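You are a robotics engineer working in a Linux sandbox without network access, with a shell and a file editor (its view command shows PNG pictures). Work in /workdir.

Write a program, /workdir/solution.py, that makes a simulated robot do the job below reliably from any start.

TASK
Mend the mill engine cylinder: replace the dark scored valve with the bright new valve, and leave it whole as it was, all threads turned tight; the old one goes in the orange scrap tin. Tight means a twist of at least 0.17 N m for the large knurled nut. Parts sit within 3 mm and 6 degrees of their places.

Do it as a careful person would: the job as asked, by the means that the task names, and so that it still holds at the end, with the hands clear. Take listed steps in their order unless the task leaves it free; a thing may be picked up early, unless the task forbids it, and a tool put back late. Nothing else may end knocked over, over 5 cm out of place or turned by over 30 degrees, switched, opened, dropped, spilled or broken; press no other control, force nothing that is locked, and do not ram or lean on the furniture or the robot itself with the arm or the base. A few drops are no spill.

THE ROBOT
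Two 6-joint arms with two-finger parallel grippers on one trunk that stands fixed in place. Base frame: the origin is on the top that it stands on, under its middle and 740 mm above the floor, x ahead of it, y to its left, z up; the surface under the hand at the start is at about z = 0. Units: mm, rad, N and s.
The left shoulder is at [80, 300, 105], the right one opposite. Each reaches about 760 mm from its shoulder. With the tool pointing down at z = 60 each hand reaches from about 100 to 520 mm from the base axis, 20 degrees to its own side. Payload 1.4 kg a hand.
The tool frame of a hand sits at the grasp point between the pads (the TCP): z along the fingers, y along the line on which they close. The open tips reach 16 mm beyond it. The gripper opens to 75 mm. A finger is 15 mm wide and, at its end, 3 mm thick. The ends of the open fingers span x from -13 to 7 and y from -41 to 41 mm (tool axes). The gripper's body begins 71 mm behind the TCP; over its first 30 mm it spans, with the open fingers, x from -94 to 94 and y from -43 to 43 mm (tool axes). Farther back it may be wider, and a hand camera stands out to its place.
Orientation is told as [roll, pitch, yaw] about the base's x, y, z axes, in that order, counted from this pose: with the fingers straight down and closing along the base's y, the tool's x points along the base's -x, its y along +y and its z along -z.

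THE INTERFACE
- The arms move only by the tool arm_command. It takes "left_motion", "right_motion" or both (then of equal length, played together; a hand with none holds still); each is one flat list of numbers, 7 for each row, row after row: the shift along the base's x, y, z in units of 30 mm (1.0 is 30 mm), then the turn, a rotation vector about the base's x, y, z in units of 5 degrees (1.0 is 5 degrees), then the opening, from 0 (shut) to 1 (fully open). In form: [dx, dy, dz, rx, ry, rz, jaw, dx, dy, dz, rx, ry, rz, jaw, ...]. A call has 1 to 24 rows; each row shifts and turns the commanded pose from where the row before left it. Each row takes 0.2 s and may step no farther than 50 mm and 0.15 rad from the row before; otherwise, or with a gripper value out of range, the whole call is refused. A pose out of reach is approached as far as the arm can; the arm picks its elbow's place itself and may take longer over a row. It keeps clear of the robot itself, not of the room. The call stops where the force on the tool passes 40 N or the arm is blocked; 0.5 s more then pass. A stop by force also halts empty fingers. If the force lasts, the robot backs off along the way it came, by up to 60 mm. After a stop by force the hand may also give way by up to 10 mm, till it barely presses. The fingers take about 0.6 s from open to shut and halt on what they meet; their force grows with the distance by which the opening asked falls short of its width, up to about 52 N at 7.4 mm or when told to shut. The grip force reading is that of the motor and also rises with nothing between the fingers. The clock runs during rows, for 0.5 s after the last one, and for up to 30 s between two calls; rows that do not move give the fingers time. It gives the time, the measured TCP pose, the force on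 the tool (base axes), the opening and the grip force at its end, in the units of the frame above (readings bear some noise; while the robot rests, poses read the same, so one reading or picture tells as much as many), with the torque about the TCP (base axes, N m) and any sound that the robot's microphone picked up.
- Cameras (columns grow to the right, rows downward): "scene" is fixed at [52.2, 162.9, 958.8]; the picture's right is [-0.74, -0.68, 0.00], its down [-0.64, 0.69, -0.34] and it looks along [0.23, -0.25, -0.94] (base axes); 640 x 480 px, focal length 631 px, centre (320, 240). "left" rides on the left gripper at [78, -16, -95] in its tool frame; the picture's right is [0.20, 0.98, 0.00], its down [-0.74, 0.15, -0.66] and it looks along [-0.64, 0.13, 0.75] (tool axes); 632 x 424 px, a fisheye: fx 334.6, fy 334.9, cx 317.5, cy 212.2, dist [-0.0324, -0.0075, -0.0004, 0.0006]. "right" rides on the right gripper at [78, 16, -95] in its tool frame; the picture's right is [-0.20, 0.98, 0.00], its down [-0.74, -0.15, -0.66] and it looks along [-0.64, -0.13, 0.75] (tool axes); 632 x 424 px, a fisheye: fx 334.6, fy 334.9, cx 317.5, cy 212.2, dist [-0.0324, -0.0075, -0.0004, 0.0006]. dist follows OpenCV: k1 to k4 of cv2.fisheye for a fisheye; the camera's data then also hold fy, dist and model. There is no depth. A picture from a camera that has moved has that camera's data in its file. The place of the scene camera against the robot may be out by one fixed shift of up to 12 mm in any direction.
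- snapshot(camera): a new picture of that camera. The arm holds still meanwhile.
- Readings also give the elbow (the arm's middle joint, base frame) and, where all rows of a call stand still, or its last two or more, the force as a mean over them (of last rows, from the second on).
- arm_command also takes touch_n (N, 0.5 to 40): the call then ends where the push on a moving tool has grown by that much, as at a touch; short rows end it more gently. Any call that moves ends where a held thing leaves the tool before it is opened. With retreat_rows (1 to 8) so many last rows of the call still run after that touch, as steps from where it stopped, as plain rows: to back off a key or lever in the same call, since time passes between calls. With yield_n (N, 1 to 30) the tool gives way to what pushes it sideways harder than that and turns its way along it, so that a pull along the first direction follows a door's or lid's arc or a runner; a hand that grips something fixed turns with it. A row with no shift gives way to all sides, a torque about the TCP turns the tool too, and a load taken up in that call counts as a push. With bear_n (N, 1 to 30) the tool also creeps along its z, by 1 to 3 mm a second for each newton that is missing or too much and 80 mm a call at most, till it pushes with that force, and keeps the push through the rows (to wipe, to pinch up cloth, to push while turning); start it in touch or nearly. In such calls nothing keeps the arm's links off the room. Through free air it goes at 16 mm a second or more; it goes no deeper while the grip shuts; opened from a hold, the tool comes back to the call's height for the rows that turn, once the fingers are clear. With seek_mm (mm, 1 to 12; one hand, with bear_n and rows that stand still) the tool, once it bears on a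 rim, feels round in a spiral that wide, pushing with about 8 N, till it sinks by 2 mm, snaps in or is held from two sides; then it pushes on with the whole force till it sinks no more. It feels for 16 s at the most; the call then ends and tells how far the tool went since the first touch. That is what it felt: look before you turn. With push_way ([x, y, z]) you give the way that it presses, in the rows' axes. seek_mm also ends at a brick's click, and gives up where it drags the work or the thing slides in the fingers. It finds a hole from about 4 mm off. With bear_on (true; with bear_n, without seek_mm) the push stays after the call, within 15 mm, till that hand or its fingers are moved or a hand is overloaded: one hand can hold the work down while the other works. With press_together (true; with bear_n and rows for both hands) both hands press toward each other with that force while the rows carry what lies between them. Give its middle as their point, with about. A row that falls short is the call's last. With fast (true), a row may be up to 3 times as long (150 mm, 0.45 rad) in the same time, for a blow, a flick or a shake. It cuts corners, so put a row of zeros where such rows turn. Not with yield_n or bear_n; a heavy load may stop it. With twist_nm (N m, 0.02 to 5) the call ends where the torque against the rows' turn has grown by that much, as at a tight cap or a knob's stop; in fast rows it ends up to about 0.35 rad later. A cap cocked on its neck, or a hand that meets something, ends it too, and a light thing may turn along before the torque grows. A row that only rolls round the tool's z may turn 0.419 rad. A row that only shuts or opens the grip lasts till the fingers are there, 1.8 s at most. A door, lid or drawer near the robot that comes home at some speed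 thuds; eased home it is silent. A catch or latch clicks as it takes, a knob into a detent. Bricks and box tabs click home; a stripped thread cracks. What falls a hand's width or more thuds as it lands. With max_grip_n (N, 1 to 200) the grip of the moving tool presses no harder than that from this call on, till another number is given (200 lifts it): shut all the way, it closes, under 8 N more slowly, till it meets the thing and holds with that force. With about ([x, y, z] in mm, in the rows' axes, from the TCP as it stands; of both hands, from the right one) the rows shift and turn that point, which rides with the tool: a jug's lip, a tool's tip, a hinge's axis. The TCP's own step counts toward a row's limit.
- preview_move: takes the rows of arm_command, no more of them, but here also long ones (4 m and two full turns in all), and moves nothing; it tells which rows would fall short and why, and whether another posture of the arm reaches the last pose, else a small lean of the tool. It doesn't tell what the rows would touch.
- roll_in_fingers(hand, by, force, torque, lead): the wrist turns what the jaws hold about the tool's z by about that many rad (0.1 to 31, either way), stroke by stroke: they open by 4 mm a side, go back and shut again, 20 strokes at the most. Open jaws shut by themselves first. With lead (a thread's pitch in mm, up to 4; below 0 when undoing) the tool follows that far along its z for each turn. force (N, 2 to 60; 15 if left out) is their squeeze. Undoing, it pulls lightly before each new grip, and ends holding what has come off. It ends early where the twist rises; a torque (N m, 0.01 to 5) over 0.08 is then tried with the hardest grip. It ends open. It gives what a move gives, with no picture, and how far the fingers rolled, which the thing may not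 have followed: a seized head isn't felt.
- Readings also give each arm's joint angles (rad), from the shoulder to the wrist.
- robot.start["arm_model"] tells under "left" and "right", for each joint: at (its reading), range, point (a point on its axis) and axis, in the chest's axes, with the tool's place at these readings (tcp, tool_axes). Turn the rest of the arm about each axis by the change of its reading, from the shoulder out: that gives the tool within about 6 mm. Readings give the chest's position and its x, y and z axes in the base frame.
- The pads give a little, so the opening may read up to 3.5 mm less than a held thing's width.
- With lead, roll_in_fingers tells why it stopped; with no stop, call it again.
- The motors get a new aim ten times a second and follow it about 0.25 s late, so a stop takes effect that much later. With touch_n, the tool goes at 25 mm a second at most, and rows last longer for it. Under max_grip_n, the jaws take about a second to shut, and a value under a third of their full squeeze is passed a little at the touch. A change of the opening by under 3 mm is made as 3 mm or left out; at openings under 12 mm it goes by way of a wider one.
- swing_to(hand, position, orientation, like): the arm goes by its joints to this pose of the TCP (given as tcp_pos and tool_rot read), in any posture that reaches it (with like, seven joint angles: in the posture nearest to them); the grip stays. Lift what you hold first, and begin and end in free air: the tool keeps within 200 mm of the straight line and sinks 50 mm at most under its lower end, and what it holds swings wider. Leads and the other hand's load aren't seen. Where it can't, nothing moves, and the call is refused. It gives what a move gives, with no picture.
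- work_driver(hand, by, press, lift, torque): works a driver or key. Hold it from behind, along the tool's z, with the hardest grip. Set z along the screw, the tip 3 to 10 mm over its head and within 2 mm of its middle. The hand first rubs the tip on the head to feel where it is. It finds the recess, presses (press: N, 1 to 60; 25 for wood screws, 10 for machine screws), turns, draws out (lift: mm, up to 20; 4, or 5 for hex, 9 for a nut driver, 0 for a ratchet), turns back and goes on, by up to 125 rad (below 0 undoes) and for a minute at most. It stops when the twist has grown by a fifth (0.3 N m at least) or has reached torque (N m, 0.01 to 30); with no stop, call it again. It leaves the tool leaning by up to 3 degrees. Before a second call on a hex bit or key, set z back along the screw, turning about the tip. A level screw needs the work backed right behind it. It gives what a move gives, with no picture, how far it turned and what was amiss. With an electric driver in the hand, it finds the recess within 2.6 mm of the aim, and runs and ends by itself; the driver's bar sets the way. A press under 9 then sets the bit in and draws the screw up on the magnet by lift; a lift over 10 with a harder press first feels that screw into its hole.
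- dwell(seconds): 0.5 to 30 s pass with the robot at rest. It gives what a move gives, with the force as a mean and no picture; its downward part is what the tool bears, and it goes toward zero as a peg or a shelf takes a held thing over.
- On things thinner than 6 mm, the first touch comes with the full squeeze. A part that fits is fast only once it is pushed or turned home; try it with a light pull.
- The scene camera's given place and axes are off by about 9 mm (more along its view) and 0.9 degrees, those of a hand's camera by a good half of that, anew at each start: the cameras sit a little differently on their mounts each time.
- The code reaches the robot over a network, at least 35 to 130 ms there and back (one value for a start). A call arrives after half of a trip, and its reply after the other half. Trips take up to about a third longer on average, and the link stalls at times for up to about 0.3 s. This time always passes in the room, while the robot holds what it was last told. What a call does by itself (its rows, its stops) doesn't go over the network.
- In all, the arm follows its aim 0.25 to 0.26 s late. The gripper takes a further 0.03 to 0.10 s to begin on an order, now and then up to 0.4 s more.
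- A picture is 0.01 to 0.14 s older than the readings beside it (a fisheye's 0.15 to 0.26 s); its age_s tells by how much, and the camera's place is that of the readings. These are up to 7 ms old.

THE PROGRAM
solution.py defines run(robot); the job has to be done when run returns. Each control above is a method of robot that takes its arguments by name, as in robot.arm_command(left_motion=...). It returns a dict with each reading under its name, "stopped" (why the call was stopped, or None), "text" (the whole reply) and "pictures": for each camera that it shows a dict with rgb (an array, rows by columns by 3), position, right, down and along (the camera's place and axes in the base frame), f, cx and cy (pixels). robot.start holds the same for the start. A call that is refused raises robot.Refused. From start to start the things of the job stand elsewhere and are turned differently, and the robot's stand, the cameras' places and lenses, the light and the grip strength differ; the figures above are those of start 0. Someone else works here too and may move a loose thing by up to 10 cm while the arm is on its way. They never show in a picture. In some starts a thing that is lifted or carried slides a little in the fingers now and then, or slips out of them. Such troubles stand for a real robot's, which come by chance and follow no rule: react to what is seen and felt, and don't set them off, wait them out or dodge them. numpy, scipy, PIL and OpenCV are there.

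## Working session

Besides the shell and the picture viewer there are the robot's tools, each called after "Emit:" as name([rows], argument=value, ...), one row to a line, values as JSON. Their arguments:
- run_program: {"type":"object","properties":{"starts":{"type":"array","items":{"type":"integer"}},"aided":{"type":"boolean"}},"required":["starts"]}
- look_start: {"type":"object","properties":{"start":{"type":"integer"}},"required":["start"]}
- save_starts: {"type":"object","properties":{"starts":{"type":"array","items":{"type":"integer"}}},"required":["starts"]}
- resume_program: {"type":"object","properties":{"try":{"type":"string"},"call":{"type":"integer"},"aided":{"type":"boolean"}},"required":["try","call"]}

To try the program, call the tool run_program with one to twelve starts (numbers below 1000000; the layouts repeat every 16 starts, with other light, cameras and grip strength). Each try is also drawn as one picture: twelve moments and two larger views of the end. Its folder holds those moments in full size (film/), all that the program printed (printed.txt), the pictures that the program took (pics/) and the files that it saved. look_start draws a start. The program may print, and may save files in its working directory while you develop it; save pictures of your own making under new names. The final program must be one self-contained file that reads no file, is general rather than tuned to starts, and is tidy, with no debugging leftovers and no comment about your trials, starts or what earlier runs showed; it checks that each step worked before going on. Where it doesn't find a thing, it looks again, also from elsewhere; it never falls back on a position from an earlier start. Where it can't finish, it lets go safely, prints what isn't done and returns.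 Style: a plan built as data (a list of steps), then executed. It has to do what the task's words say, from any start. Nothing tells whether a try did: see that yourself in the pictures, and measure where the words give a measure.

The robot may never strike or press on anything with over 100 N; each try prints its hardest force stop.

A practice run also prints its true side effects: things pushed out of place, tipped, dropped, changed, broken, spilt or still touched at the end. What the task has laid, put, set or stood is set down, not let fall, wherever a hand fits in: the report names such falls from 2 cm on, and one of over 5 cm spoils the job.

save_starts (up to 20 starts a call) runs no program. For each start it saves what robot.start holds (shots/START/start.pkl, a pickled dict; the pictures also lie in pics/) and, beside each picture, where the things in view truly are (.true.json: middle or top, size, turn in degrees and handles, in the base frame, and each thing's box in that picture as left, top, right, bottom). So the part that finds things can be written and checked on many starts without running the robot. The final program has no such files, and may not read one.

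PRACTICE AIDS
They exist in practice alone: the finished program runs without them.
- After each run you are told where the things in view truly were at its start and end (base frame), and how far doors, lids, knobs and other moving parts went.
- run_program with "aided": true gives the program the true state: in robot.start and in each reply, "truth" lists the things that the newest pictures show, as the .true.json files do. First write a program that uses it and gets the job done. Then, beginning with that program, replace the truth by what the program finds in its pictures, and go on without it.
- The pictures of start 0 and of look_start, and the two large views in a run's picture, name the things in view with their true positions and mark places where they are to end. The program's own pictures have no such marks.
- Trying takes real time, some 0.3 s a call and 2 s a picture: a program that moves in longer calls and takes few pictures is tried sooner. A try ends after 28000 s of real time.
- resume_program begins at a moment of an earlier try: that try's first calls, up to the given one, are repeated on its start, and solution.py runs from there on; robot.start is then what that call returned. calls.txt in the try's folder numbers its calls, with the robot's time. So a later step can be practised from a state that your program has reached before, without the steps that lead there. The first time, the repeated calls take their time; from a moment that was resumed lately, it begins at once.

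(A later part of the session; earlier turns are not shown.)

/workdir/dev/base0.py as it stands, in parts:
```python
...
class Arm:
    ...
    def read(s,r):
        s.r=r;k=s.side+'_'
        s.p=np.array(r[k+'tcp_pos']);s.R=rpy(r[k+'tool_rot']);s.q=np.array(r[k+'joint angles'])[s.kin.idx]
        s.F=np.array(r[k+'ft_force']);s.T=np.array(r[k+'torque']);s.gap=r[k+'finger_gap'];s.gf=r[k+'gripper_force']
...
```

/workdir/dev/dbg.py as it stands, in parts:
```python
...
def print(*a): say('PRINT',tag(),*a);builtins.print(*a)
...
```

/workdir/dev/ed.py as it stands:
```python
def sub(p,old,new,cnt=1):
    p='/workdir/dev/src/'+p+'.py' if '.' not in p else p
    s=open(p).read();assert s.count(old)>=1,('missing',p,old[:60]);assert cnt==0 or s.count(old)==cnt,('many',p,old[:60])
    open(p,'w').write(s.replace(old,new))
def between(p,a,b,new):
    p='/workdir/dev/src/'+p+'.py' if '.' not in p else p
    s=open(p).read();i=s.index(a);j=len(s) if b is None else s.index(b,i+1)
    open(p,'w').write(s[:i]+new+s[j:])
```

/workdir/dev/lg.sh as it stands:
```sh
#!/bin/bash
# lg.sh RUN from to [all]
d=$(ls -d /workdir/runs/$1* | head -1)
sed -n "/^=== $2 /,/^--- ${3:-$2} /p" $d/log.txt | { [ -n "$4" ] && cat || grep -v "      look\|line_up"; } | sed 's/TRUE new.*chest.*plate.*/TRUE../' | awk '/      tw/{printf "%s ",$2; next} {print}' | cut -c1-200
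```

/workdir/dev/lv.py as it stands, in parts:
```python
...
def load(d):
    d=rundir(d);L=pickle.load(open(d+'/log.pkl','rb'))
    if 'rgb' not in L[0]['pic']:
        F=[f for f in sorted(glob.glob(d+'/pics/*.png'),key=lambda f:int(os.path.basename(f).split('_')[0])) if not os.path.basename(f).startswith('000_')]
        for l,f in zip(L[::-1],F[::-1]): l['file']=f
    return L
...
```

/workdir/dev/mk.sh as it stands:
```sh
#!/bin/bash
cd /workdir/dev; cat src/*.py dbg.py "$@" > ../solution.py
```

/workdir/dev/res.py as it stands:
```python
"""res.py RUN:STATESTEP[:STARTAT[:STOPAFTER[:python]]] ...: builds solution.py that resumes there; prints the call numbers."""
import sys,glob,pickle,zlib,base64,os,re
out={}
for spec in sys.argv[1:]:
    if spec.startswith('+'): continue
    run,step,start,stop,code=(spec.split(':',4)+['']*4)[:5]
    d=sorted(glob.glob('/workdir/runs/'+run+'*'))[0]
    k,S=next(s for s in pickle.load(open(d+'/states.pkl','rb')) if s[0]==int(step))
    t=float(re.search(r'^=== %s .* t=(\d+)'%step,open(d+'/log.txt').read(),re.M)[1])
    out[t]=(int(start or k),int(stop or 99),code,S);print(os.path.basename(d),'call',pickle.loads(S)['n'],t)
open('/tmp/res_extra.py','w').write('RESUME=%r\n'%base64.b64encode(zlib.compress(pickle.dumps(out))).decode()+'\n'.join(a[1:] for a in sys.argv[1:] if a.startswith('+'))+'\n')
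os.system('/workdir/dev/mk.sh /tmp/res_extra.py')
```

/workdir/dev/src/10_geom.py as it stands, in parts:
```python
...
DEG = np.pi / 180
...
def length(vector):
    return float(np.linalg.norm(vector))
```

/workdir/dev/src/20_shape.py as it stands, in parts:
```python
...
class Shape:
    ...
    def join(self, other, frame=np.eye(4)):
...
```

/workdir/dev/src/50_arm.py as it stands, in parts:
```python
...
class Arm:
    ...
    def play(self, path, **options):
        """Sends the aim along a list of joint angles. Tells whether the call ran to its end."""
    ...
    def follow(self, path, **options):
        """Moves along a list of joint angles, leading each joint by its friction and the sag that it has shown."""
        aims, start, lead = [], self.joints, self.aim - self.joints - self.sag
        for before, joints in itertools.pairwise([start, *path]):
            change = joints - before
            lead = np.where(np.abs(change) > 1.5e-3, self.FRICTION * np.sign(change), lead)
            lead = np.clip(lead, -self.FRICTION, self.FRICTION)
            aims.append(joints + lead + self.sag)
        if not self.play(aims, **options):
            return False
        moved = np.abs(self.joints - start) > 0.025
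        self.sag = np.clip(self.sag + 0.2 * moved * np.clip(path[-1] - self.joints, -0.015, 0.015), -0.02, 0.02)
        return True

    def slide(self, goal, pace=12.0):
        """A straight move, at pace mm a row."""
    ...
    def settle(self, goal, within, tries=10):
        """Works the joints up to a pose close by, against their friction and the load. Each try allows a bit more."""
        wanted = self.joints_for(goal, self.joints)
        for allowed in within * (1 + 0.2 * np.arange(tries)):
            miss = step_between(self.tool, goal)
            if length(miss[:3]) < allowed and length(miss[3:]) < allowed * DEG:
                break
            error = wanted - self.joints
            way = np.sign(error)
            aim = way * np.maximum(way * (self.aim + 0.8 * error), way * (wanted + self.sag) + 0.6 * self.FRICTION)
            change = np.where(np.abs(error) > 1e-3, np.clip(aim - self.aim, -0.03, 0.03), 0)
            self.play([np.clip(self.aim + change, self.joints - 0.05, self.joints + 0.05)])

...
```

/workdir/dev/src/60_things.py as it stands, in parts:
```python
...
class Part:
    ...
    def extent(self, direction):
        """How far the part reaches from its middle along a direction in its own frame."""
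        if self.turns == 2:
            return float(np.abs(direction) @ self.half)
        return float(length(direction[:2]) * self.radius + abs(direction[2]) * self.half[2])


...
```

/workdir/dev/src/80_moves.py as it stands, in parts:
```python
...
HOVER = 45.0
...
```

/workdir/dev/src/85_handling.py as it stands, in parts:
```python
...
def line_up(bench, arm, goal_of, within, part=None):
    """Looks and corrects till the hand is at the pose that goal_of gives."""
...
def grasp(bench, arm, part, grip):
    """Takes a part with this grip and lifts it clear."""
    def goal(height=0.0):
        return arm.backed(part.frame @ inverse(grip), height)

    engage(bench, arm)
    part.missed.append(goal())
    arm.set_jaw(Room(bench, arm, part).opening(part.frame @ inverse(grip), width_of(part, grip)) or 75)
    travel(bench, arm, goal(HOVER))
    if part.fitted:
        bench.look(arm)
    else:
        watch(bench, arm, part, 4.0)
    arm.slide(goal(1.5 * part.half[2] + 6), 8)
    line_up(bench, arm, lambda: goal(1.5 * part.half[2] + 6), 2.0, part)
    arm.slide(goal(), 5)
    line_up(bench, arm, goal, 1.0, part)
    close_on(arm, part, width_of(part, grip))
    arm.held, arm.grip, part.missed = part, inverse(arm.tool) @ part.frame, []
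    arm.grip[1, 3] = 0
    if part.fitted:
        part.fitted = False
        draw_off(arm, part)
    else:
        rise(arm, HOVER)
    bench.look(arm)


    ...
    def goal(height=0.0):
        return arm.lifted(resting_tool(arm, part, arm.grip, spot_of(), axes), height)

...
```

Emit:
resume_program(try="023_start111", call=367, aided=true)

```text
start 111: the program ran to its end; ended at 740 s after 253 calls; force stops 0; side effects: none; picture: runs/026_start111/film.png
truly, at the start (base frame, mm): bright new valve middle [129.0, 16.0, 9.0], turned -61.0 degrees; blue valve chest middle [240.0, 175.0, 92.0], turned -90.0 degrees; bright chest plate middle [240.0, 175.0, 107.0], turned -90.0 degrees; large knurled nut middle [240.0, 204.0, 118.0], turned -90.0 degrees; large knurled nut middle [240.0, 146.0, 118.0], turned -90.0 degrees; orange scrap tin top [315.0, -25.0, 16.0], turned -90.0 degrees; valve leaflet middle [554.0, 300.0, 133.0], turned -88.0 degrees; valve repair board middle [295.0, 175.0, 6.0], turned -90.0 degrees; blue mill cylinder middle [240.0, 175.0, 68.0], turned -90.0 degrees; orange scrap tin middle [315.0, -25.0, 23.0], turned -90.0 degrees; yellow duster middle [279.0, 656.0, 13.0], its own corners [[166.0, 580.0, 1.0], [383.0, 586.0, 1.0], [379.0, 741.0, 1.0], [178.0, 740.0, 1.0]], 40% lying open
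truly, at the end (base frame, mm): bright new valve middle [240.0, 176.0, 91.0], turned -90.0 degrees; blue valve chest middle [240.0, 175.0, 92.0], turned -90.0 degrees; bright chest plate middle [353.0, 299.0, 17.0], turned -33.0 degrees; large knurled nut middle [196.0, 59.0, 19.0], turned 172.0 degrees; large knurled nut middle [260.0, 289.0, 19.0], turned -146.0 degrees; dark scored valve middle [319.0, -29.0, 25.0], turned -50.0 degrees; orange scrap tin top [315.0, -25.0, 16.0], turned -90.0 degrees; blue mill cylinder middle [240.0, 175.0, 68.0], turned -90.0 degrees; valve repair board middle [295.0, 175.0, 6.0], turned -90.0 degrees; orange scrap tin middle [315.0, -25.0, 23.0], turned -90.0 degrees; valve leaflet middle [554.0, 300.0, 133.0], turned -88.0 degrees
put_back: the chest is not where it should be
```

```bash
cd /workdir/dev; ./lg.sh 026_start111 8 8 | grep -v watch | cut -c1-170 | head -60
```

```text
=== 8 put_back chest #326 t=486 real 64
    work_out_pose #333 t=501 2 [-1.2 95.  34.6]/0.1/90.0 0.85 sup 158
  inspect #333 t=501 chest [ 0. 74. 22.] left [-1.2 95.  37. ]/0.1/90.0 TRUE chest[-1,94,37]/0/90
  grasp #345 t=520 RAISED the chest is not where it should be
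  relay #345 t=520 RAISED the chest is not where it should be
  insert #345 t=520 RAISED the chest is not where it should be
PRINT #345 t=520 put_back: the chest is not where it should be
    let_go #346 t=522 l p[  4.4 101.4  65.3] z[0.9 2.2] yaw-0 F[ 1. -1.  2.] Tz0.02 gap55.9/0
    work_out_pose #352 t=530 2 [-1.1 82.6 21.3]/-0.3/0.4 0.91 sup 189
  inspect #352 t=530 chest [-0.1 94.2 22. ] left [-1.1 82.6 22. ]/-0.3/0.0 TRUE chest[-1,82,22]/0/0
  relay #352 t=530 False chest TRUE chest[-1,82,22]/0/0
  shove #365 t=552 chest TRUE chest[-28,90,22]/-2/0
    work_out_pose #370 t=560 2 [-28.6  90.5  21.1]/-2.3/0.4 0.92 sup 188
  inspect #370 t=560 chest [-39.7  93.   22. ] left [-28.6  90.5  22. ]/-2.3/0.0 TRUE chest[-28,90,22]/-2/0
    work_out_pose #374 t=571 2 [-124.4  113.3   16.5]/57.4/0.6 0.76 sup 100
  inspect #374 t=571 plate [-124.3  113.1   17. ] left [-124.4  113.3   17. ]/57.4/0.0 TRUE plate[-124,113,17]/57/0
    close_on #389 t=588 l p[-28.6  90.2  31. ] z[0.1 0. ] yaw-2 F[-1.  1.  0.] Tz-0.01 gap49.8/50 TRUE chest[-28,90,22]/-2/0
  grasp #391 t=589 chest l p[-27.9  90.8  66.9] z[-0.1 -0.5] yaw-2 F[ 0.  0. -4.] Tz-0.02 gap49.8/50 TRUE chest[-28,90,59]/-2/1
    touch_down #439 t=628 5.3 l p[  2.3   3.  141. ] z[0.8 1. ] yaw0 F[ 1. -3.  3.] Tz0.04 gap49.8/50 [  2.5   3.4 132.3]/0.0/1.3 TRUE chest[2,2,133]/0/1
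    touch_down #497 t=672 5.3 l p[  2.    3.9 141. ] z[0.9 1.6] yaw0 F[ 1. -3.  5.] Tz0.00 gap49.8/50 [  2.2   4.3 132.3]/0.3/1.9 TRUE chest[1,3,133]/0/2
    touch_down #512 t=683 5.9 l p[  3.4   2.5 141.6] z[1.2 1.4] yaw-0 F[ 0. -2.  4.] Tz0.03 gap49.8/50 [  3.7   2.9 132.9]/-0.2/1.8 TRUE chest[2,2,133]/0/1
    touch_down #569 t=727 -7.3 l p[  0.4   0.7 128.4] z[ 0.2 -0.2] yaw0 F[ 1. -1. -2.] Tz0.05 gap49.8/50 [  0.4   0.9 119.7]/-0.0/0.3 TRUE chest[-1,0,120]/0/0
    touch_down #574 t=732 -0.7 l p[  1.5   0.9 100. ] z[0.7 0.1] yaw0 F[-0. -2.  5.] Tz0.09 gap49.8/50 [ 1.7  1.1 91.3]/0.2/0.7 TRUE chest[0,0,92]/0/0
    let_go #575 t=734 l p[  0.7   2.6 100.1] z[0.6 0.5] yaw0 F[-0.  0.  0.] Tz0.01 gap66.9/0
  insert #575 t=734 chest TRUE chest[0,0,92]/0/0
    seating_error #579 t=740 0.25 [ 0.7 -0.2 91.4]/-0.2/0.3 TRUE chest[0,0,92]/0/0
--- 8 True #579 t=740 cyl [253.  172.6] -90.4 off [  2   7 -15 -36   9  43   0   0   0   0   0   0] TRUE..
```

```bash
cd /workdir/dev; ./lg.sh 026_start111 8 8 all | sed -n '/grasp #391/,/touch_down #497/p' | cut -c1-170 | head -60; cat cl.py
```

```text
  grasp #391 t=589 chest l p[-27.9  90.8  66.9] z[-0.1 -0.5] yaw-2 F[ 0.  0. -4.] Tz-0.02 gap49.8/50 TRUE chest[-28,90,59]/-2/1
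      look #393 t=593 l 0.72 at [ -0.5   1.9 153.2] moved [ 0.5 -1.   0.3] held 0.76 [-0.1  0.2  8.7] [-0.  0.]
      look #395 t=594 l 0.71 at [  0.9   2.8 144.4] moved [-0.8  0.3 -0.5] held 0.78 [-0.1  0.2  8.7] [-0.  0.]
      look #406 t=602 l 0.71 at [  1.3   1.7 143. ] moved [ 0.6  0.3 -0.5] held 0.77 [-0.1  0.2  8.7] [0. 0.]
      look #414 t=608 l 0.71 at [  0.2   0.5 143.8] moved [ 0.5 -0.   0. ] held 0.77 [-0.1  0.2  8.7] [0. 0.]
      look #425 t=616 l 0.73 at [ -0.9  -0.3 142.4] moved [-0.6  0.4 -0.1] held 0.77 [-0.1  0.2  8.7] [0. 0.]
      look #435 t=623 l 0.71 at [  0.7   0.3 143.8] moved [ 0.1 -0.2 -0.1] held 0.77 [-0.1  0.2  8.7] [0. 0.]
    line_up #437 t=625 miss [ 0.3  0.   0.2  0.1 -0.2 -0. ]
    touch_down #439 t=628 5.3 l p[  2.3   3.  141. ] z[0.8 1. ] yaw0 F[ 1. -3.  3.] Tz0.04 gap49.8/50 [  2.5   3.4 132.3]/0.0/1.3 TRUE chest[2,2,133]/0/1
      look #440 t=628 l 0.73 at [  2.3   2.2 141.3] moved [-0.  -0.8  0.3] held -1.00 [-0.1  0.2  8.7] [0. 0.]
      look #442 t=629 l 0.71 at [  1.8   1.4 141.7] moved [ 0.6  0.3 -0. ] held 0.76 [-0.1  0.2  8.7] [0. 0.]
      look #453 t=637 l 0.73 at [  0.1   1.  143.1] moved [-0.2  0.6 -0.4] held 0.76 [-0.1  0.2  8.7] [0. 0.]
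      look #464 t=645 l 0.73 at [ -0.7  -1.  142.9] moved [-0.2 -0.1  0.1] held 0.78 [-0.1  0.2  8.7] [-0.  0.]
      look #475 t=653 l 0.73 at [ -1.   -0.6 142.2] moved [ 0.1 -0.2 -0.3] held 0.78 [-0.1  0.2  8.7] [-0. -0.]
      look #486 t=661 l 0.73 at [ -1.2  -1.2 142.7] moved [0.1 0.  0.1] held 0.78 [-0.1  0.2  8.7] [-0. -0.]
    line_up #495 t=669 miss [ 0.3 -0.4  0.8 -0.  -0.1 -0.3]
    touch_down #497 t=672 5.3 l p[  2.    3.9 141. ] z[0.9 1.6] yaw0 F[ 1. -3.  5.] Tz0.00 gap49.8/50 [  2.2   4.3 132.3]/0.3/1.9 TRUE chest[1,3,133]/0/2
from lv import *
C=pickle.load(open(rundir(sys.argv[1])+'/calls.pkl','rb'));a,b=int(sys.argv[2]),int(sys.argv[3])
np.set_printoptions(precision=0,suppress=True,linewidth=220)
def I(x): return str(np.round(x).astype(int).tolist()).replace(' ','')
for c in C:
    if a<=c['n']<=b:
        by=[x for x in c['by'] if x not in('g','play','follow')][-3:]
        print(c['n'],c['side'][0],'/'.join(by),c['r'],'dAim',I((c['aim']-c['aim0'])*1e3),'dj',I((c['j']-c['j0'])*1e3),'lag',I((c['aim']-c['j'])*1e3),'sag',I(c['sag']*1e3),'F',I(c['F']))
```

```bash
cd /workdir/dev; python cl.py 026_start111 327 332 | cut -c1-190;  python cl.py 026_start111 391 440 | cut -c1-190 | head -50; grep -n '   !#' /workdir/runs/026_start111/log.txt | cut -c1-200 | head
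```

```text
328 l locate/inspect/travel True dAim [-131,-316,163,-197,185,1828] dj [-117,-264,114,-175,203,1824] lag [-14,-52,50,-22,-18,3] sag [4,-6,1,-1,1,2] F [1,1,1]
330 l locate/inspect/travel True dAim [109,124,-154,27,-12,-1409] dj [100,69,-94,-19,0,-1399] lag [-5,3,-11,24,-30,-6] sag [1,-9,4,-4,-2,1] F [-1,1,0]
332 l locate/inspect/travel True dAim [-97,-2,3,12,-3,1411] dj [-88,35,-43,52,-3,1398] lag [-14,-34,36,-16,-30,7] sag [-1,-9,3,-4,-2,1] F [1,1,0]
392 l put_back/insert/travel True dAim [248,-222,-53,293,3,278] dj [247,-255,-69,305,5,284] lag [-4,2,-13,33,-10,-3] sag [-9,-10,-8,20,-2,-2] F [0,0,-4]
394 l insert/ease_in/slide True dAim [7,2,36,-37,0,14] dj [5,5,28,-33,0,8] lag [-2,-1,-5,29,-10,4] sag [-8,-10,-10,20,-2,-1] F [0,-1,-3]
396 l ease_in/line_up/settle True dAim [3,-18,5,5,-2,-12] dj [0,3,3,0,-3,-4] lag [1,-21,-2,34,-8,-4] sag [-8,-10,-11,20,-2,-1] F [0,-1,-3]
397 l ease_in/line_up/settle True dAim [3,-4,3,5,0,9] dj [4,-8,6,-1,0,1] lag [0,-18,-6,39,-8,4] sag [-8,-10,-11,20,-2,-1] F [2,0,-4]
398 l ease_in/line_up/settle True dAim [0,16,-13,5,10,0] dj [4,3,-2,2,5,4] lag [-4,-4,-17,42,-2,0] sag [-8,-10,-11,20,-2,-1] F [-2,1,-4]
399 l ease_in/line_up/settle True dAim [-10,0,0,3,-7,-9] dj [-3,0,0,0,0,-3] lag [-11,-5,-17,45,-9,-6] sag [-8,-10,-11,20,-2,-1] F [0,0,-4]
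400 l ease_in/line_up/settle True dAim [-1,-12,0,3,-2,0] dj [-2,-1,2,4,-1,-2] lag [-11,-16,-19,44,-10,-4] sag [-8,-10,-11,20,-2,-1] F [0,-1,-3]
401 l ease_in/line_up/settle True dAim [0,0,-2,0,-2,9] dj [-3,1,-1,1,-1,0] lag [-7,-17,-20,43,-10,5] sag [-8,-10,-11,20,-2,-1] F [0,-1,-4]
402 l ease_in/line_up/settle True dAim [6,-1,-1,-28,0,1] dj [5,-1,0,-21,0,2] lag [-6,-16,-21,36,-10,5] sag [-8,-10,-11,20,-2,-1] F [-1,0,-5]
403 l ease_in/line_up/settle True dAim [-5,0,-1,14,0,0] dj [-5,-4,1,2,-2,0] lag [-6,-12,-24,48,-9,5] sag [-8,-10,-11,20,-2,-1] F [0,-1,-3]
404 l ease_in/line_up/settle True dAim [5,13,-2,2,0,0] dj [2,2,-1,8,0,-1] lag [-2,-1,-24,42,-8,6] sag [-8,-10,-11,20,-2,-1] F [-1,1,-4]
405 l ease_in/line_up/settle True dAim [2,2,-1,8,10,1] dj [2,2,0,2,4,2] lag [-2,0,-25,48,-2,5] sag [-8,-10,-11,20,-2,-1] F [0,0,-4]
407 l ease_in/line_up/settle True dAim [0,0,-1,2,-6,0] dj [1,0,0,0,0,1] lag [-3,0,-26,50,-8,5] sag [-8,-10,-11,20,-2,-1] F [-1,0,-4]
408 l ease_in/line_up/settle True dAim [-8,-16,-1,0,-1,-11] dj [-4,-1,0,3,-1,-4] lag [-7,-16,-26,47,-8,-3] sag [-8,-10,-11,20,-2,-1] F [0,0,-4]
409 l ease_in/line_up/settle True dAim [5,0,0,3,0,9] dj [2,0,0,0,1,0] lag [-4,-16,-26,50,-9,6] sag [-8,-10,-11,20,-2,-1] F [-1,0,-4]
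410 l ease_in/line_up/settle True dAim [1,0,0,0,-1,2] dj [0,-1,0,0,-2,0] lag [-3,-15,-26,50,-8,9] sag [-8,-10,-11,20,-2,-1] F [0,-1,-4]
411 l ease_in/line_up/settle True dAim [1,0,0,0,0,2] dj [0,-1,1,0,0,-2] lag [-2,-14,-27,50,-8,13] sag [-8,-10,-11,20,-2,-1] F [1,-1,-4]
412 l ease_in/line_up/settle True dAim [1,12,-1,0,0,4] dj [3,2,-2,3,1,9] lag [-3,-3,-27,47,-9,8] sag [-8,-10,-11,20,-2,-1] F [1,0,-5]
413 l ease_in/line_up/settle True dAim [-8,0,0,3,0,-17] dj [-4,1,0,2,0,-4] lag [-8,-4,-27,48,-9,-6] sag [-8,-10,-11,20,-2,-1] F [0,1,-4]
415 l ease_in/line_up/settle True dAim [0,1,0,2,0,0] dj [0,0,0,0,0,0] lag [-8,-2,-27,50,-9,-6] sag [-8,-10,-11,20,-2,-1] F [-1,1,-4]
416 l ease_in/line_up/settle True dAim [0,1,0,0,0,0] dj [0,0,0,1,1,0] lag [-8,-1,-27,49,-10,-5] sag [-8,-10,-11,20,-2,-1] F [0,0,-5]
417 l ease_in/line_up/settle True dAim [0,1,0,1,-1,10] dj [0,4,-1,8,-2,0] lag [-7,-3,-26,42,-9,5] sag [-8,-10,-11,20,-2,-1] F [-1,1,-4]
418 l ease_in/line_up/settle True dAim [4,-14,0,-30,0,1] dj [2,-1,-2,-19,-1,1] lag [-5,-17,-24,31,-8,5] sag [-8,-10,-11,20,-2,-1] F [0,0,-5]
419 l ease_in/line_up/settle True dAim [0,-1,21,11,10,0] dj [1,-1,3,2,5,-1] lag [-6,-16,-6,39,-3,6] sag [-8,-10,-11,20,-2,-1] F [0,-1,-2]
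420 l ease_in/line_up/settle True dAim [-5,0,0,9,-7,0] dj [-4,-5,11,1,-2,-1] lag [-8,-11,-17,47,-7,6] sag [-8,-10,-11,20,-2,-1] F [0,0,-4]
421 l ease_in/line_up/settle True dAim [5,13,-10,3,-1,1] dj [5,0,0,1,2,3] lag [-7,1,-27,49,-10,5] sag [-8,-10,-11,20,-2,-1] F [-1,0,-4]
422 l ease_in/line_up/settle True dAim [-5,4,-9,1,-3,-11] dj [-4,5,-4,5,-5,-3] lag [-8,0,-32,45,-8,-4] sag [-8,-10,-11,20,-2,-1] F [-1,0,-5]
423 l ease_in/line_up/settle True dAim [5,0,-6,3,10,9] dj [0,5,-9,2,5,0] lag [-3,-5,-29,46,-3,5] sag [-8,-10,-11,20,-2,-1] F [-1,0,-4]
424 l ease_in/line_up/settle True dAim [2,-16,24,1,-7,1] dj [4,-5,6,0,-1,2] lag [-5,-16,-11,48,-8,4] sag [-8,-10,-11,20,-2,-1] F [0,0,-3]
426 l ease_in/line_up/settle True dAim [0,-2,-10,1,-2,-11] dj [0,-1,-1,2,-1,-3] lag [-5,-17,-19,47,-10,-4] sag [-8,-10,-11,20,-2,-1] F [1,-1,-4]
427 l ease_in/line_up/settle True dAim [0,0,-3,0,-2,9] dj [-1,-1,0,-1,0,1] lag [-4,-15,-22,48,-12,4] sag [-8,-10,-11,20,-2,-1] F [0,0,-4]
428 l ease_in/line_up/settle True dAim [1,0,-2,0,-2,0] dj [1,0,-1,3,0,-1] lag [-4,-15,-23,45,-14,4] sag [-8,-10,-11,20,-2,-1] F [0,0,-5]
429 l ease_in/line_up/settle True dAim [0,0,-2,-30,-2,0] dj [0,0,1,-20,-5,0] lag [-5,-15,-26,35,-11,4] sag [-8,-10,-11,20,-2,-1] F [0,1,-4]
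430 l ease_in/line_up/settle True dAim [0,0,-2,14,14,0] dj [-1,-1,0,1,4,-1] lag [-4,-15,-28,48,0,5] sag [-8,-10,-11,20,-2,-1] F [1,0,-4]
431 l ease_in/line_up/settle True dAim [0,12,-3,2,-7,1] dj [3,2,-1,5,0,3] lag [-6,-5,-29,45,-7,4] sag [-8,-10,-11,20,-2,-1] F [0,1,-5]
432 l ease_in/line_up/settle True dAim [-6,-12,-1,5,0,0] dj [-4,0,-2,7,-1,-1] lag [-7,-16,-29,43,-6,6] sag [-8,-10,-11,20,-2,-1] F [-1,0,-4]
433 l ease_in/line_up/settle True dAim [5,0,0,4,0,0] dj [4,-1,1,0,-1,1] lag [-6,-16,-30,48,-5,5] sag [-8,-10,-11,20,-2,-1] F [0,0,-4]
434 l ease_in/line_up/settle True dAim [0,0,0,2,0,0] dj [-1,-3,0,0,0,-1] lag [-5,-13,-30,50,-6,6] sag [-8,-10,-11,20,-2,-1] F [1,0,-4]
436 l ease_in/line_up/settle True dAim [-6,12,-1,0,0,0] dj [-4,0,0,4,0,0] lag [-8,-1,-31,46,-6,5] sag [-8,-10,-11,20,-2,-1] F [-1,0,-4]
437 l ease_in/line_up/settle True dAim [5,2,-1,1,0,0] dj [3,5,-2,4,1,1] lag [-5,-4,-30,44,-7,4] sag [-8,-10,-11,20,-2,-1] F [-2,1,-5]
438 l ease_in/touch_down/slide True dAim [0,-3,48,-51,-1,-1] dj [1,0,9,-28,-1,-1] lag [-6,-7,9,20,-8,5] sag [-8,-10,-11,20,-2,-1] F [2,-2,5]
439 l ease_in/touch_down/slide True dAim [-1,-3,12,-4,-1,0] dj [-2,-7,5,-5,-1,0] lag [-5,-3,15,20,-8,6] sag [-8,-10,-11,20,-2,-1] F [1,-3,3]
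```

```bash
cd /workdir/dev; cat > /tmp/sg.py <<'EOF'
import pickle,glob,numpy as np
for d in sorted(glob.glob('/workdir/runs/023*')+glob.glob('/workdir/runs/018*')):
    try: C=pickle.load(open(d+'/calls.pkl','rb'))
    except Exception as e: continue
    L=[c for c in C if c['side']=='left']
    s=np.array([c['sag'] for c in L]);cut=[c for c in C if c['r'] is False and not c['o'].get('twist_nm')]
    print(d[-14:],len(C),(np.abs(s).max(0)*1e3).round().astype(int),(s[-1]*1e3).round().astype(int),'cut',len(cut),'settle',sum('settle' in c['by'] for c in C))
EOF
python /tmp/sg.py
```

```text
ns/018_start80 336 [ 6  8 10  8  2  4] [-2 -7  1  4 -1 -2] cut 0 settle 112
ns/018_start81 643 [ 7  5  8 10  2  9] [-4 -2  0 -2 -1  2] cut 0 settle 299
ns/018_start83 222 [5 3 7 8 2 6] [-2 -2  1 -2 -2 -3] cut 0 settle 60
ns/018_start84 754 [ 7 14 19 15  3 20] [  0  -6   5  -4   3 -17] cut 0 settle 267
ns/018_start85 535 [14  6  8 10  4 14] [-13   1   7  -4  -1 -14] cut 0 settle 211
ns/018_start87 662 [ 6  5 10 12  3 20] [  1  -1   2  -3   2 -14] cut 0 settle 233
ns/018_start89 729 [15  6 19 16  3 10] [ 12   1 -15  14   1  -4] cut 0 settle 214
ns/018_start90 701 [15  7 12 10  7 20] [ -4   3  -6   0   3 -20] cut 0 settle 312
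ns/018_start91 651 [ 8  9 16 13  2 20] [  2   5  -6   0  -1 -20] cut 0 settle 262
ns/018_start93 583 [ 6 13 19  9  2 20] [  4  -6   6  -5   2 -13] cut 0 settle 207
ns/018_start94 1104 [13 11 20 15  7 20] [ -1   1   1   6  -1 -17] cut 8 settle 544
ns/018_start95 274 [4 6 8 7 1 4] [-1 -2 -1  1  0 -2] cut 0 settle 74
s/023_start101 682 [ 5 13 19 10  3 20] [  2  -2  -4   2   3 -18] cut 0 settle 230
s/023_start103 760 [12  9 20 18  2 20] [  1  -6   3  -3   1 -19] cut 0 settle 279
s/023_start105 788 [ 7 10  9  8  7 20] [  3  -3  -2   0   7 -15] cut 0 settle 288
s/023_start106 255 [15  6  6  7  9 11] [11 -3 -3  3  5  8] cut 0 settle 16
s/023_start107 641 [ 8 13 20 16  1 20] [  2  -6   4  -3   1 -13] cut 0 settle 154
s/023_start109 483 [13 20 20 20  8 14] [ 10  14  18 -20   3  13] cut 0 settle 94
s/023_start110 633 [ 3  6 12 12  2 20] [  1  -5   5  -6   0 -17] cut 0 settle 218
s/023_start111 934 [ 8 18 18 20 17 14] [ -8   5   8 -20 -16 -14] cut 0 settle 199
ns/023_start96 716 [13 14 20 19  2 20] [  5  -3   2  -5   2 -14] cut 2 settle 258
ns/023_start97 554 [ 5  7 10  9  3 20] [  2  -1   3  -3   2 -13] cut 0 settle 187
ns/023_start98 626 [ 5  5 10  9  8 20] [  1  -1  -1  -1   2 -19] cut 0 settle 211
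ns/023_start99 698 [ 9 10 12 11  1 20] [  1  -3  -3   0   0 -17] cut 0 settle 278
```

```bash
cd /workdir/dev; cat > /tmp/sg2.py <<'EOF'
import pickle,glob,numpy as np
np.set_printoptions(linewidth=200)
for d in sorted(glob.glob('/workdir/runs/023*')+glob.glob('/workdir/runs/018*')):
    try: C=pickle.load(open(d+'/calls.pkl','rb'))
    except Exception as e: continue
    L=[c for c in C if c['side']=='left']
    first=next((i for i,c in enumerate(L) if c['r'] is False),len(L))
    out=[]
    for part in (L[:first],L[first:]):
        T=np.array([c['aim']-c['j'] for c in part if 'travel' in c['by'] and c['r']]+[np.zeros(6)])*1e3
        out.append(' '.join('%3d/%3d'%(a,b) for a,b in zip(T.min(0),T.max(0))))
    print(d[-8:],out[0],' | ',out[1])
EOF
python /tmp/sg2.py
```

```text
_start80 -23/  7 -27/ 16 -24/ 22 -25/ 19 -23/  7 -13/  6  |    0/  0   0/  0   0/  0   0/  0   0/  0   0/  0
_start81 -48/  7 -26/ 26 -40/ 22 -20/ 11 -48/ 10 -24/ 18  |    0/  0   0/  0   0/  0   0/  0   0/  0   0/  0
_start83 -25/  6 -19/ 13 -13/ 16 -18/  7 -19/  9 -14/ 12  |    0/  0   0/  0   0/  0   0/  0   0/  0   0/  0
_start84 -22/ 16 -44/ 15 -17/ 49 -36/  6 -21/ 16 -15/ 16  |   -3/ 26 -28/ 10 -13/ 21 -21/  7   0/ 25 -23/  0
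_start85 -60/  8 -24/ 18 -18/ 20 -17/ 14 -50/ 13 -31/ 11  |    0/  0   0/  0   0/  0   0/  0   0/  0   0/  0
_start87  -9/ 32 -14/ 26 -26/ 25 -23/ 11  -7/ 29 -11/ 16  |  -30/  6 -12/ 22 -10/ 20 -17/  8 -23/  8 -19/  6
_start89 -20/ 47 -23/ 23 -36/ 30 -22/ 24 -27/ 35 -24/ 26  |    0/  0   0/  0   0/  0   0/  0   0/  0   0/  0
_start90 -15/  5 -13/ 23 -29/ 16 -17/ 13  -8/ 10 -19/ 14  |   -4/ 40 -19/ 21 -13/ 10 -13/  0   0/ 35 -30/  0
_start91  -6/ 11 -22/ 19 -18/ 25 -24/ 18 -15/ 12 -14/  9  |   -3/ 14 -11/ 35 -52/ 20 -13/ 13  -5/ 19 -24/  0
_start93 -17/  6 -29/ 11 -20/ 38 -23/ 13 -11/  9 -11/  7  |   -1/ 12 -17/ 11   0/ 18 -17/  6  -2/ 13 -18/  1
_start94  -4/  9 -11/ 12 -12/ 10  -9/  6  -5/ 10  -8/ 16  |  -39/ 35 -29/ 20 -24/ 40 -26/ 13 -39/ 27 -61/ 38
_start95 -15/ 12 -13/ 24 -35/ 19 -26/ 17 -14/  8 -14/ 11  |    0/  0   0/  0   0/  0   0/  0   0/  0   0/  0
start101  -7/ 35 -27/ 30 -41/ 12 -18/ 20 -13/ 30 -15/ 17  |   -5/ 44 -13/ 11 -19/ 10 -16/  7  -1/ 42 -28/  3
start103 -19/  6 -34/ 16 -17/ 52 -32/ 12 -18/ 15 -24/ 10  |   -4/ 13 -15/  6   0/ 28 -22/  0  -3/ 14 -24/  0
start105  -7/ 19 -26/ 21 -29/ 16 -17/ 27  -6/ 16 -20/  9  |    0/ 36 -27/  5 -17/ 33 -28/ 13   0/ 41 -21/  0
start106 -15/ 33 -19/ 16 -24/ 15  -8/ 22 -12/ 31 -11/ 23  |    0/  0   0/  0   0/  0   0/  0   0/  0   0/  0
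start107 -24/  7 -40/ 19  -8/ 37 -27/  9 -18/  8 -20/ 19  |   -7/  6 -27/ 14   0/ 25 -22/  6  -5/  5 -19/  0
start109 -40/ 66 -49/ 39 -42/ 84 -68/ 18 -14/ 58 -40/ 43  |    0/  0   0/  0   0/  0   0/  0   0/  0   0/  0
start110  -7/ 10 -25/ 21 -29/ 17 -11/ 18  -9/  6 -14/ 14  |   -1/ 17  -4/ 13 -23/ 24 -27/ 13   0/ 11 -23/  0
start111 -12/ 29 -31/ 28 -18/ 31 -33/ 16 -16/ 15 -24/ 21  |    0/  0   0/  0   0/  0   0/  0   0/  0   0/  0
_start96 -13/  8 -16/ 26 -26/ 28 -23/ 17 -12/  7 -14/  9  |  -32/ 27  -8/ 29 -44/ 18 -25/ 30 -25/ 28 -38/  2
_start97 -11/  7 -23/ 12 -17/ 28 -23/ 11  -9/ 10 -15/ 19  |   -1/ 28 -24/ 22  -8/ 26 -20/  0   0/ 22 -17/  1
_start98 -13/  9 -20/ 25 -24/ 21 -20/ 14 -15/ 12 -15/ 17  |   -1/ 19 -16/  8 -22/ 14 -11/ 12  -4/ 14 -26/  0
_start99  -8/ 11 -20/ 22 -30/ 27 -20/ 29 -10/  7  -9/ 23  |  -26/  4  -8/  8 -18/ 17 -24/ 12 -11/  8 -37/ 11
```

```bash
cd /workdir/dev; cat > /tmp/p.py <<'EOF'
exec(open('ed.py').read())
sub('50_arm',"np.clip(path[-1] - self.joints, -0.015, 0.015), -0.02, 0.02)","np.clip(path[-1] - self.joints, -0.015, 0.015), -0.035, 0.035)")
sub('50_arm','''            if length(miss[:3]) < allowed and length(miss[3:]) < allowed * DEG:
                break
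''','''            if length(miss[:3]) < allowed and length(miss[3:]) < allowed * DEG:
                lag = np.clip(self.aim - self.joints, -0.04, 0.04)
                self.sag = np.clip(self.sag, lag - 1.5 * self.FRICTION, lag + 1.5 * self.FRICTION)
                break
''')
sub('50_arm',"self.play([np.clip(self.aim + change, self.joints - 0.05, self.joints + 0.05)])","self.play([self.joints + self.sag + np.clip(self.aim + change - self.joints - self.sag, -0.04, 0.04)])")
EOF
python /tmp/p.py; python res.py '023_start111:8:8:9:A=B.arms[0];A.take(robot.start,True);A.jaw=1.0;P["chest"].sure=False;P["chest"].frame=pose((0,74,30))'
```

```text
023_start111 call 326 438.0
```

Emit:
resume_program(try="023_start111", call=367, aided=true)

```text
start 111: the program ran to its end; ended at 655 s after 120 calls; force stops 0; side effects: none; picture: runs/027_start111/film.png
truly, at the start (base frame, mm): bright new valve middle [129.0, 16.0, 9.0], turned -61.0 degrees; blue valve chest middle [240.0, 175.0, 92.0], turned -90.0 degrees; bright chest plate middle [240.0, 175.0, 107.0], turned -90.0 degrees; large knurled nut middle [240.0, 204.0, 118.0], turned -90.0 degrees; large knurled nut middle [240.0, 146.0, 118.0], turned -90.0 degrees; orange scrap tin top [315.0, -25.0, 16.0], turned -90.0 degrees; valve leaflet middle [554.0, 300.0, 133.0], turned -88.0 degrees; valve repair board middle [295.0, 175.0, 6.0], turned -90.0 degrees; blue mill cylinder middle [240.0, 175.0, 68.0], turned -90.0 degrees; orange scrap tin middle [315.0, -25.0, 23.0], turned -90.0 degrees; yellow duster middle [279.0, 656.0, 13.0], its own corners [[166.0, 580.0, 1.0], [383.0, 586.0, 1.0], [379.0, 741.0, 1.0], [178.0, 740.0, 1.0]], 40% lying open
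truly, at the end (base frame, mm): blue valve chest middle [240.0, 175.0, 92.0], turned -90.0 degrees; bright chest plate middle [240.0, 175.0, 107.0], turned -90.0 degrees; large knurled nut middle [196.0, 59.0, 19.0], turned 172.0 degrees; large knurled nut middle [260.0, 289.0, 19.0], turned -146.0 degrees; dark scored valve middle [319.0, -29.0, 25.0], turned -50.0 degrees; orange scrap tin top [315.0, -25.0, 16.0], turned -90.0 degrees; blue mill cylinder middle [240.0, 175.0, 68.0], turned -90.0 degrees; valve repair board middle [295.0, 175.0, 6.0], turned -90.0 degrees; orange scrap tin middle [315.0, -25.0, 23.0], turned -90.0 degrees; valve leaflet middle [554.0, 300.0, 133.0], turned -88.0 degrees
put_back: the chest is not where it should be
```

```bash
cd /workdir/dev; ./lg.sh 027_start111 8 9 | grep -v "watch\|work_out" | cut -c1-170 | head -60; ./lg.sh 027_start111 8 8 all | sed -n '/inspect #333/,/grasp #/p' | cut -c1-170; python cl.py 027_start111 334 348 | cut -c1-190
```

```text
=== 8 put_back chest #326 t=486 real 2
  inspect #333 t=502 chest [ 0. 74. 22.] left [-0.7 94.9 37. ]/0.2/90.0 TRUE chest[-1,94,37]/0/90
  grasp #347 t=522 RAISED the chest is not where it should be
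  relay #347 t=522 RAISED the chest is not where it should be
  insert #347 t=522 RAISED the chest is not where it should be
PRINT #347 t=522 put_back: the chest is not where it should be
    let_go #348 t=524 l p[-0.1 94.1 65.1] z[0.2 0.4] yaw0 F[-0.  0.  0.] Tz0.02 gap55.9/0
  inspect #354 t=533 chest [-0.  94.2 22. ] left [-2.4 81.5 22. ]/0.4/0.0 TRUE chest[-2,81,22]/0/0
  relay #354 t=533 False chest TRUE chest[-2,81,22]/0/0
  shove #363 t=552 chest TRUE chest[-29,91,22]/-6/0
  inspect #368 t=560 chest [-41.   91.8  22. ] left [-30.   91.2  22. ]/-5.4/0.0 TRUE chest[-29,91,22]/-6/0
  inspect #372 t=571 plate [-124.3  113.1   17. ] left [-124.2  113.3   17. ]/57.3/0.0 TRUE plate[-124,113,17]/57/0
    close_on #384 t=586 l p[-30.8  91.   31.1] z[ 0.  -0.1] yaw-5 F[-0. -1.  0.] Tz0.00 gap49.8/50 TRUE chest[-29,90,22]/-6/0
  grasp #386 t=588 chest l p[-30.2  88.5  67.2] z[-0.4 -0.9] yaw-5 F[-1.  1. -4.] Tz-0.04 gap49.8/50 TRUE chest[-30,88,59]/-5/1
    touch_down #401 t=603 -2.4 l p[  1.5  -0.  133.6] z[0.3 0.2] yaw0 F[ 0.  0. -3.] Tz0.01 gap49.8/50 [  1.4   0.2 124.6]/-0.1/0.4 TRUE chest[0,0,125]/0/0
    touch_down #407 t=610 -0.8 l p[  1.5   0.4 100.2] z[0.2 0.2] yaw0 F[ 1. -0.  3.] Tz0.02 gap49.8/50 [ 1.4  0.6 91.2]/0.0/0.4 TRUE chest[0,0,92]/0/0
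    let_go #408 t=611 l p[  0.7   0.8 100.5] z[0.  0.3] yaw0 F[-0. -0. -0.] Tz-0.02 gap66.9/0
  insert #408 t=611 chest TRUE chest[0,0,92]/0/0
    seating_error #412 t=617 0.21 [ 0.6 -0.2 91.2]/-0.0/0.2 TRUE chest[0,0,92]/0/0
--- 8 True #412 t=617 cyl [252.1 171.1] -90.8 off [  8   8 -16 -35   9  44   0   0   0   0   0   0] TRUE..
=== 9 put_back plate #412 t=617 real 197
    close_on #425 t=631 l p[-126.7  112.6   32.2] z[0.3 0.1] yaw58 F[-0. -0. -1.] Tz0.02 gap49.6/50 TRUE plate[-124,113,17]/57/0
  grasp #427 t=632 plate l p[-125.6  112.9   72.4] z[ 0.3 -0.6] yaw58 F[-0. -0. -4.] Tz0.05 gap49.6/50 TRUE plate[-124,113,57]/57/1
    touch_down #437 t=644 -5.1 l p[ -0.1   0.1 131.9] z[-0.1 -0.3] yaw0 F[-0. -2. -1.] Tz-0.01 gap49.6/50 [ -0.1   0.1 116.9]/0.3/0.1 TRUE plate[0,0,117]/0/0
    touch_down #441 t=648 -0.0 l p[  0.6   0.3 122. ] z[0.3 0.1] yaw0 F[ 1. -2.  5.] Tz0.03 gap49.6/50 [  0.8   0.4 107. ]/0.1/0.5 TRUE plate[-1,0,107]/0/1
    let_go #442 t=649 l p[ -1.2   0.6 122.5] z[0.3 0.1] yaw0 F[-1. -1. -0.] Tz0.06 gap66.7/0
  insert #442 t=649 plate TRUE plate[0,0,107]/0/0
    seating_error #446 t=655 0.21 [ -0.5  -0.4 106.8]/-0.1/0.1 TRUE plate[0,0,107]/0/0
--- 9 True #446 t=655 cyl [252.6 171.6] -90.7 off [  6   8 -16 -35   8  43   0   0   0   0   0   0] TRUE..
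  inspect #333 t=502 chest [ 0. 74. 22.] left [-0.7 94.9 37. ]/0.2/90.0 TRUE chest[-1,94,37]/0/90
      look #336 t=514 l 0.69 at [ -0.1 101.3  90.7] moved [-1.6 -0.5 -1.7]
    watch #336 t=514 chest [ 0.1 94.1 35.7]/0.1/89.7 TRUE chest[-1,94,37]/0/90
      look #338 t=516 l 0.70 at [  1.5 104.   80.1] moved [-1.2  0.4 -1. ]
    watch #338 t=516 chest [-0.  94.2 35.7]/0.2/89.6 TRUE chest[-1,94,37]/0/90
      look #347 t=522 l 0.68 at [ 0.8 94.6 65.8] moved [ 0.7 -0.1 -1.8]
    watch #347 t=522 RAISED the chest is not where it should be
    line_up #347 t=522 RAISED the chest is not where it should be
  grasp #347 t=522 RAISED the chest is not where it should be
334 l relay/grasp/set_jaw True dAim [0,0,0,0,0,0] dj [-3,0,0,-2,-3,-2] lag [-12,-31,35,-15,-28,7] sag [-2,-12,7,-7,-2,0] F [-1,1,0]
335 l relay/grasp/travel True dAim [176,-79,125,-44,-2,-1753] dj [161,-124,159,-89,-14,-1746] lag [3,14,1,30,-16,0] sag [-2,-12,7,-7,-2,0] F [-1,0,1]
337 l relay/grasp/slide True dAim [7,14,77,-96,1,20] dj [6,-2,46,-67,6,8] lag [3,30,32,2,-21,12] sag [-2,-9,4,-4,-2,2] F [2,-1,12]
339 l grasp/line_up/slide True dAim [3,2,2,16,-1,3] dj [4,-4,5,-5,4,0] lag [3,36,29,22,-26,15] sag [-2,-9,7,-1,-2,2] F [2,-1,11]
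340 l grasp/line_up/settle True dAim [0,-5,11,13,-14,5] dj [0,-6,8,0,-5,0] lag [2,37,31,36,-35,19] sag [-2,-9,7,-1,-2,2] F [2,-2,11]
341 l grasp/line_up/settle True dAim [0,-6,4,3,-7,4] dj [1,0,3,21,-16,4] lag [2,31,32,18,-27,20] sag [-2,-9,7,-1,-2,2] F [0,-2,8]
342 l grasp/line_up/settle True dAim [0,0,2,-28,30,1] dj [3,18,42,-23,-1,16] lag [-2,13,-8,13,4,5] sag [-2,-9,7,-1,-2,2] F [-1,1,0]
343 l grasp/line_up/settle True dAim [-7,18,-25,15,3,-22] dj [-2,19,-8,-6,13,-15] lag [-7,11,-25,34,-6,-2] sag [-2,-9,7,-1,-2,2] F [-2,0,0]
344 l grasp/line_up/settle True dAim [-2,4,-8,5,-9,0] dj [-2,9,-16,6,-1,-2] lag [-7,6,-16,33,-14,0] sag [-2,-9,7,-1,-2,2] F [-1,0,0]
345 l grasp/line_up/settle True dAim [0,-26,-13,6,-6,9] dj [-3,-1,-20,10,-5,2] lag [-5,-19,-9,29,-15,6] sag [-2,-9,7,-1,-2,2] F [-1,0,-1]
346 l grasp/line_up/settle True dAim [7,-3,26,7,-2,0] dj [3,-9,11,1,-1,0] lag [0,-12,6,36,-16,7] sag [-2,-9,7,-1,-2,2] F [2,0,0]
348 l back_off/let_go/set_jaw True dAim [-2,3,1,-10,8,-5] dj [-2,-1,4,-2,0,1] lag [0,-8,3,28,-8,0] sag [-2,-9,7,26,-8,2] F [0,0,0]
```

```bash
cd /workdir/dev; cat > /tmp/p.py <<'EOF'
exec(open('ed.py').read())
sub('85_handling','''    arm.slide(goal(1.5 * part.half[2] + 6), 8)
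    line_up(bench, arm, lambda: goal(1.5 * part.half[2] + 6), 2.0, part)
''','''    just_above = min(1.5 * part.extent(part.frame[2, :3]) + 6, HOVER)
    arm.slide(goal(just_above), 8)
    line_up(bench, arm, lambda: goal(just_above), 2.0, part)
''')
EOF
python /tmp/p.py; python res.py '023_start111:8:8:8:A=B.arms[0];A.take(robot.start,True);A.jaw=33.2/75;P["chest"].sure=False;P["chest"].frame=pose((-209,-9,30))'; sed -n 398,400p /workdir/runs/023_start111/calls.txt
```

```text
023_start111 call 326 438.0
398 543.8 s arm_command
399 545.6 s arm_command
400 546.6 s arm_command
```

Emit:
resume_program(try="023_start111", call=399, aided=true)

```text
start 111: the program ran to its end; ended at 644 s after 68 calls; force stops 0; side effects: none; picture: runs/028_start111/film.png
truly, at the start (base frame, mm): bright new valve middle [129.0, 16.0, 9.0], turned -61.0 degrees; blue valve chest middle [240.0, 175.0, 92.0], turned -90.0 degrees; bright chest plate middle [240.0, 175.0, 107.0], turned -90.0 degrees; large knurled nut middle [240.0, 204.0, 118.0], turned -90.0 degrees; large knurled nut middle [240.0, 146.0, 118.0], turned -90.0 degrees; orange scrap tin top [315.0, -25.0, 16.0], turned -90.0 degrees; valve leaflet middle [554.0, 300.0, 133.0], turned -88.0 degrees; valve repair board middle [295.0, 175.0, 6.0], turned -90.0 degrees; blue mill cylinder middle [240.0, 175.0, 68.0], turned -90.0 degrees; orange scrap tin middle [315.0, -25.0, 23.0], turned -90.0 degrees; yellow duster middle [279.0, 656.0, 13.0], its own corners [[166.0, 580.0, 1.0], [383.0, 586.0, 1.0], [379.0, 741.0, 1.0], [178.0, 740.0, 1.0]], 40% lying open
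truly, at the end (base frame, mm): bright new valve middle [240.0, 176.0, 91.0], turned -90.0 degrees; blue valve chest middle [240.0, 175.0, 92.0], turned -90.0 degrees; bright chest plate middle [353.0, 299.0, 17.0], turned -33.0 degrees; large knurled nut middle [196.0, 59.0, 19.0], turned 172.0 degrees; large knurled nut middle [260.0, 289.0, 19.0], turned -146.0 degrees; dark scored valve middle [319.0, -29.0, 25.0], turned -50.0 degrees; orange scrap tin top [315.0, -25.0, 16.0], turned -90.0 degrees; blue mill cylinder middle [240.0, 175.0, 68.0], turned -90.0 degrees; valve repair board middle [295.0, 175.0, 6.0], turned -90.0 degrees; orange scrap tin middle [315.0, -25.0, 23.0], turned -90.0 degrees; valve leaflet middle [554.0, 300.0, 133.0], turned -88.0 degrees
```

```bash
cd /workdir/dev; ./lg.sh 028_start111 8 9 | grep -v "watch\|work_out" | cut -c1-170 | head -20; cat src/*.py > /tmp/all.py; awk 'length>120{print FILENAME": "FNR": "length}' src/*.py; python - <<'EOF'
import ast,re,collections
s=open('/tmp/all.py').read();t=ast.parse(s)
names=[n.name for n in ast.walk(t) if isinstance(n,(ast.FunctionDef,ast.ClassDef))]
for n in ast.walk(t):
    if isinstance(n,ast.Assign):
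        for x in ast.walk(n.targets[0]):
            if isinstance(x,ast.Name) and isinstance(x.ctx,ast.Store): names.append(x.id)
            if isinstance(x,ast.Attribute) and isinstance(x.ctx,ast.Store): names.append(x.attr)
for n in set(names):
    c=len(re.findall(r'\b'+n+r'\b',s))
    if c<2 or (c<3 and n in('grip_force','force','held_agree')): print(n,c)
for k in('foot','held_agree','\.agree','\.force','grip_force','\.rgb','\.tone','\.information'): print(k,[i+1 for i,l in enumerate(s.split('\n')) if re.search(k,l)])
EOF
python -m pyflakes /tmp/all.py 2>&1 | head; python -m pycodestyle --max-line-length=120 /tmp/all.py 2>&1 | head -3
```

```text
=== 8 put_back chest #326 t=546 real 83
  inspect #331 t=556 chest [-209.   -9.   22.] left [-207.8   -9.6   37. ]/24.8/90.0 TRUE chest[-208,-10,37]/-155/90
  relay #331 t=556 False chest TRUE chest[-208,-10,37]/-155/90
  shove #341 t=577 chest TRUE chest[-223,23,22]/-155/0
  inspect #346 t=586 chest [-218.2   29.    22. ] left [-223.3   23.4   22. ]/25.1/0.0 TRUE chest[-223,23,22]/-155/0
    close_on #360 t=602 l p[-224.4   21.9   31.5] z[-0.1  0.3] yaw-155 F[ 1. -0.  2.] Tz0.02 gap49.8/50 TRUE chest[-223,23,22]/-155/0
  grasp #362 t=604 chest l p[-222.9   20.4   70.8] z[-0.6 -0.4] yaw-155 F[-1. -1. -5.] Tz-0.01 gap49.8/51 TRUE chest[-224,20,62]/-155/1
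    touch_down #382 t=628 0.6 l p[  0.1   0.8 137.3] z[-0.3 -0.2] yaw0 F[ 0. -0. -4.] Tz0.03 gap49.8/50 [  0.8   0.8 127.6]/-179.8/0.3 TRUE chest[0,0,128]/0/0
    touch_down #389 t=637 -1.0 l p[  0.2   0.6 100.7] z[-0.4 -0.2] yaw-0 F[-1. -2.  3.] Tz-0.06 gap49.8/50 [ 0.9  0.7 91. ]/-180.0/0.3 TRUE chest[0,0,92]/0/0
    let_go #390 t=638 l p[ -1.6  -0.2 101.3] z[-0.8 -0.4] yaw0 F[-0.  0.  0.] Tz0.04 gap66.9/0
  insert #390 t=638 chest TRUE chest[0,0,92]/0/0
    seating_error #394 t=644 0.16 [ 0.4 -0.3 91.4]/179.9/0.1 TRUE chest[0,0,92]/0/0
--- 8 True #394 t=644 cyl [253.  170.6] -91.0 off [  8  10 -17 -37   9  43   0   0   0   0   0   0] TRUE..
STOP
src/60_things.py: 128: 124
src/70_bench.py: 77: 121
src/75_find.py: 89: 122
run 1
on_level 1
grip_force 1
held_agree 1
foot [124, 127, 1167]
held_agree [893]
\.agree [376, 377, 861, 862, 872, 890, 891, 893, 911, 913, 915, 922, 1027, 1282, 1711, 1916]
\.force [521]
grip_force [520]
\.rgb [207, 208, 214]
\.tone [215, 216, 217, 218]
\.information [917]
python3.13: No module named pyflakes
python3.13: No module named pycodestyle<stdin>:12: SyntaxWarning: invalid escape sequence '\.'
<stdin>:12: SyntaxWarning: invalid escape sequence '\.'
<stdin>:12: SyntaxWarning: invalid escape sequence '\.'
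<stdin>:12: SyntaxWarning: invalid escape sequence '\.'
<stdin>:12: SyntaxWarning: invalid escape sequence '\.'
```

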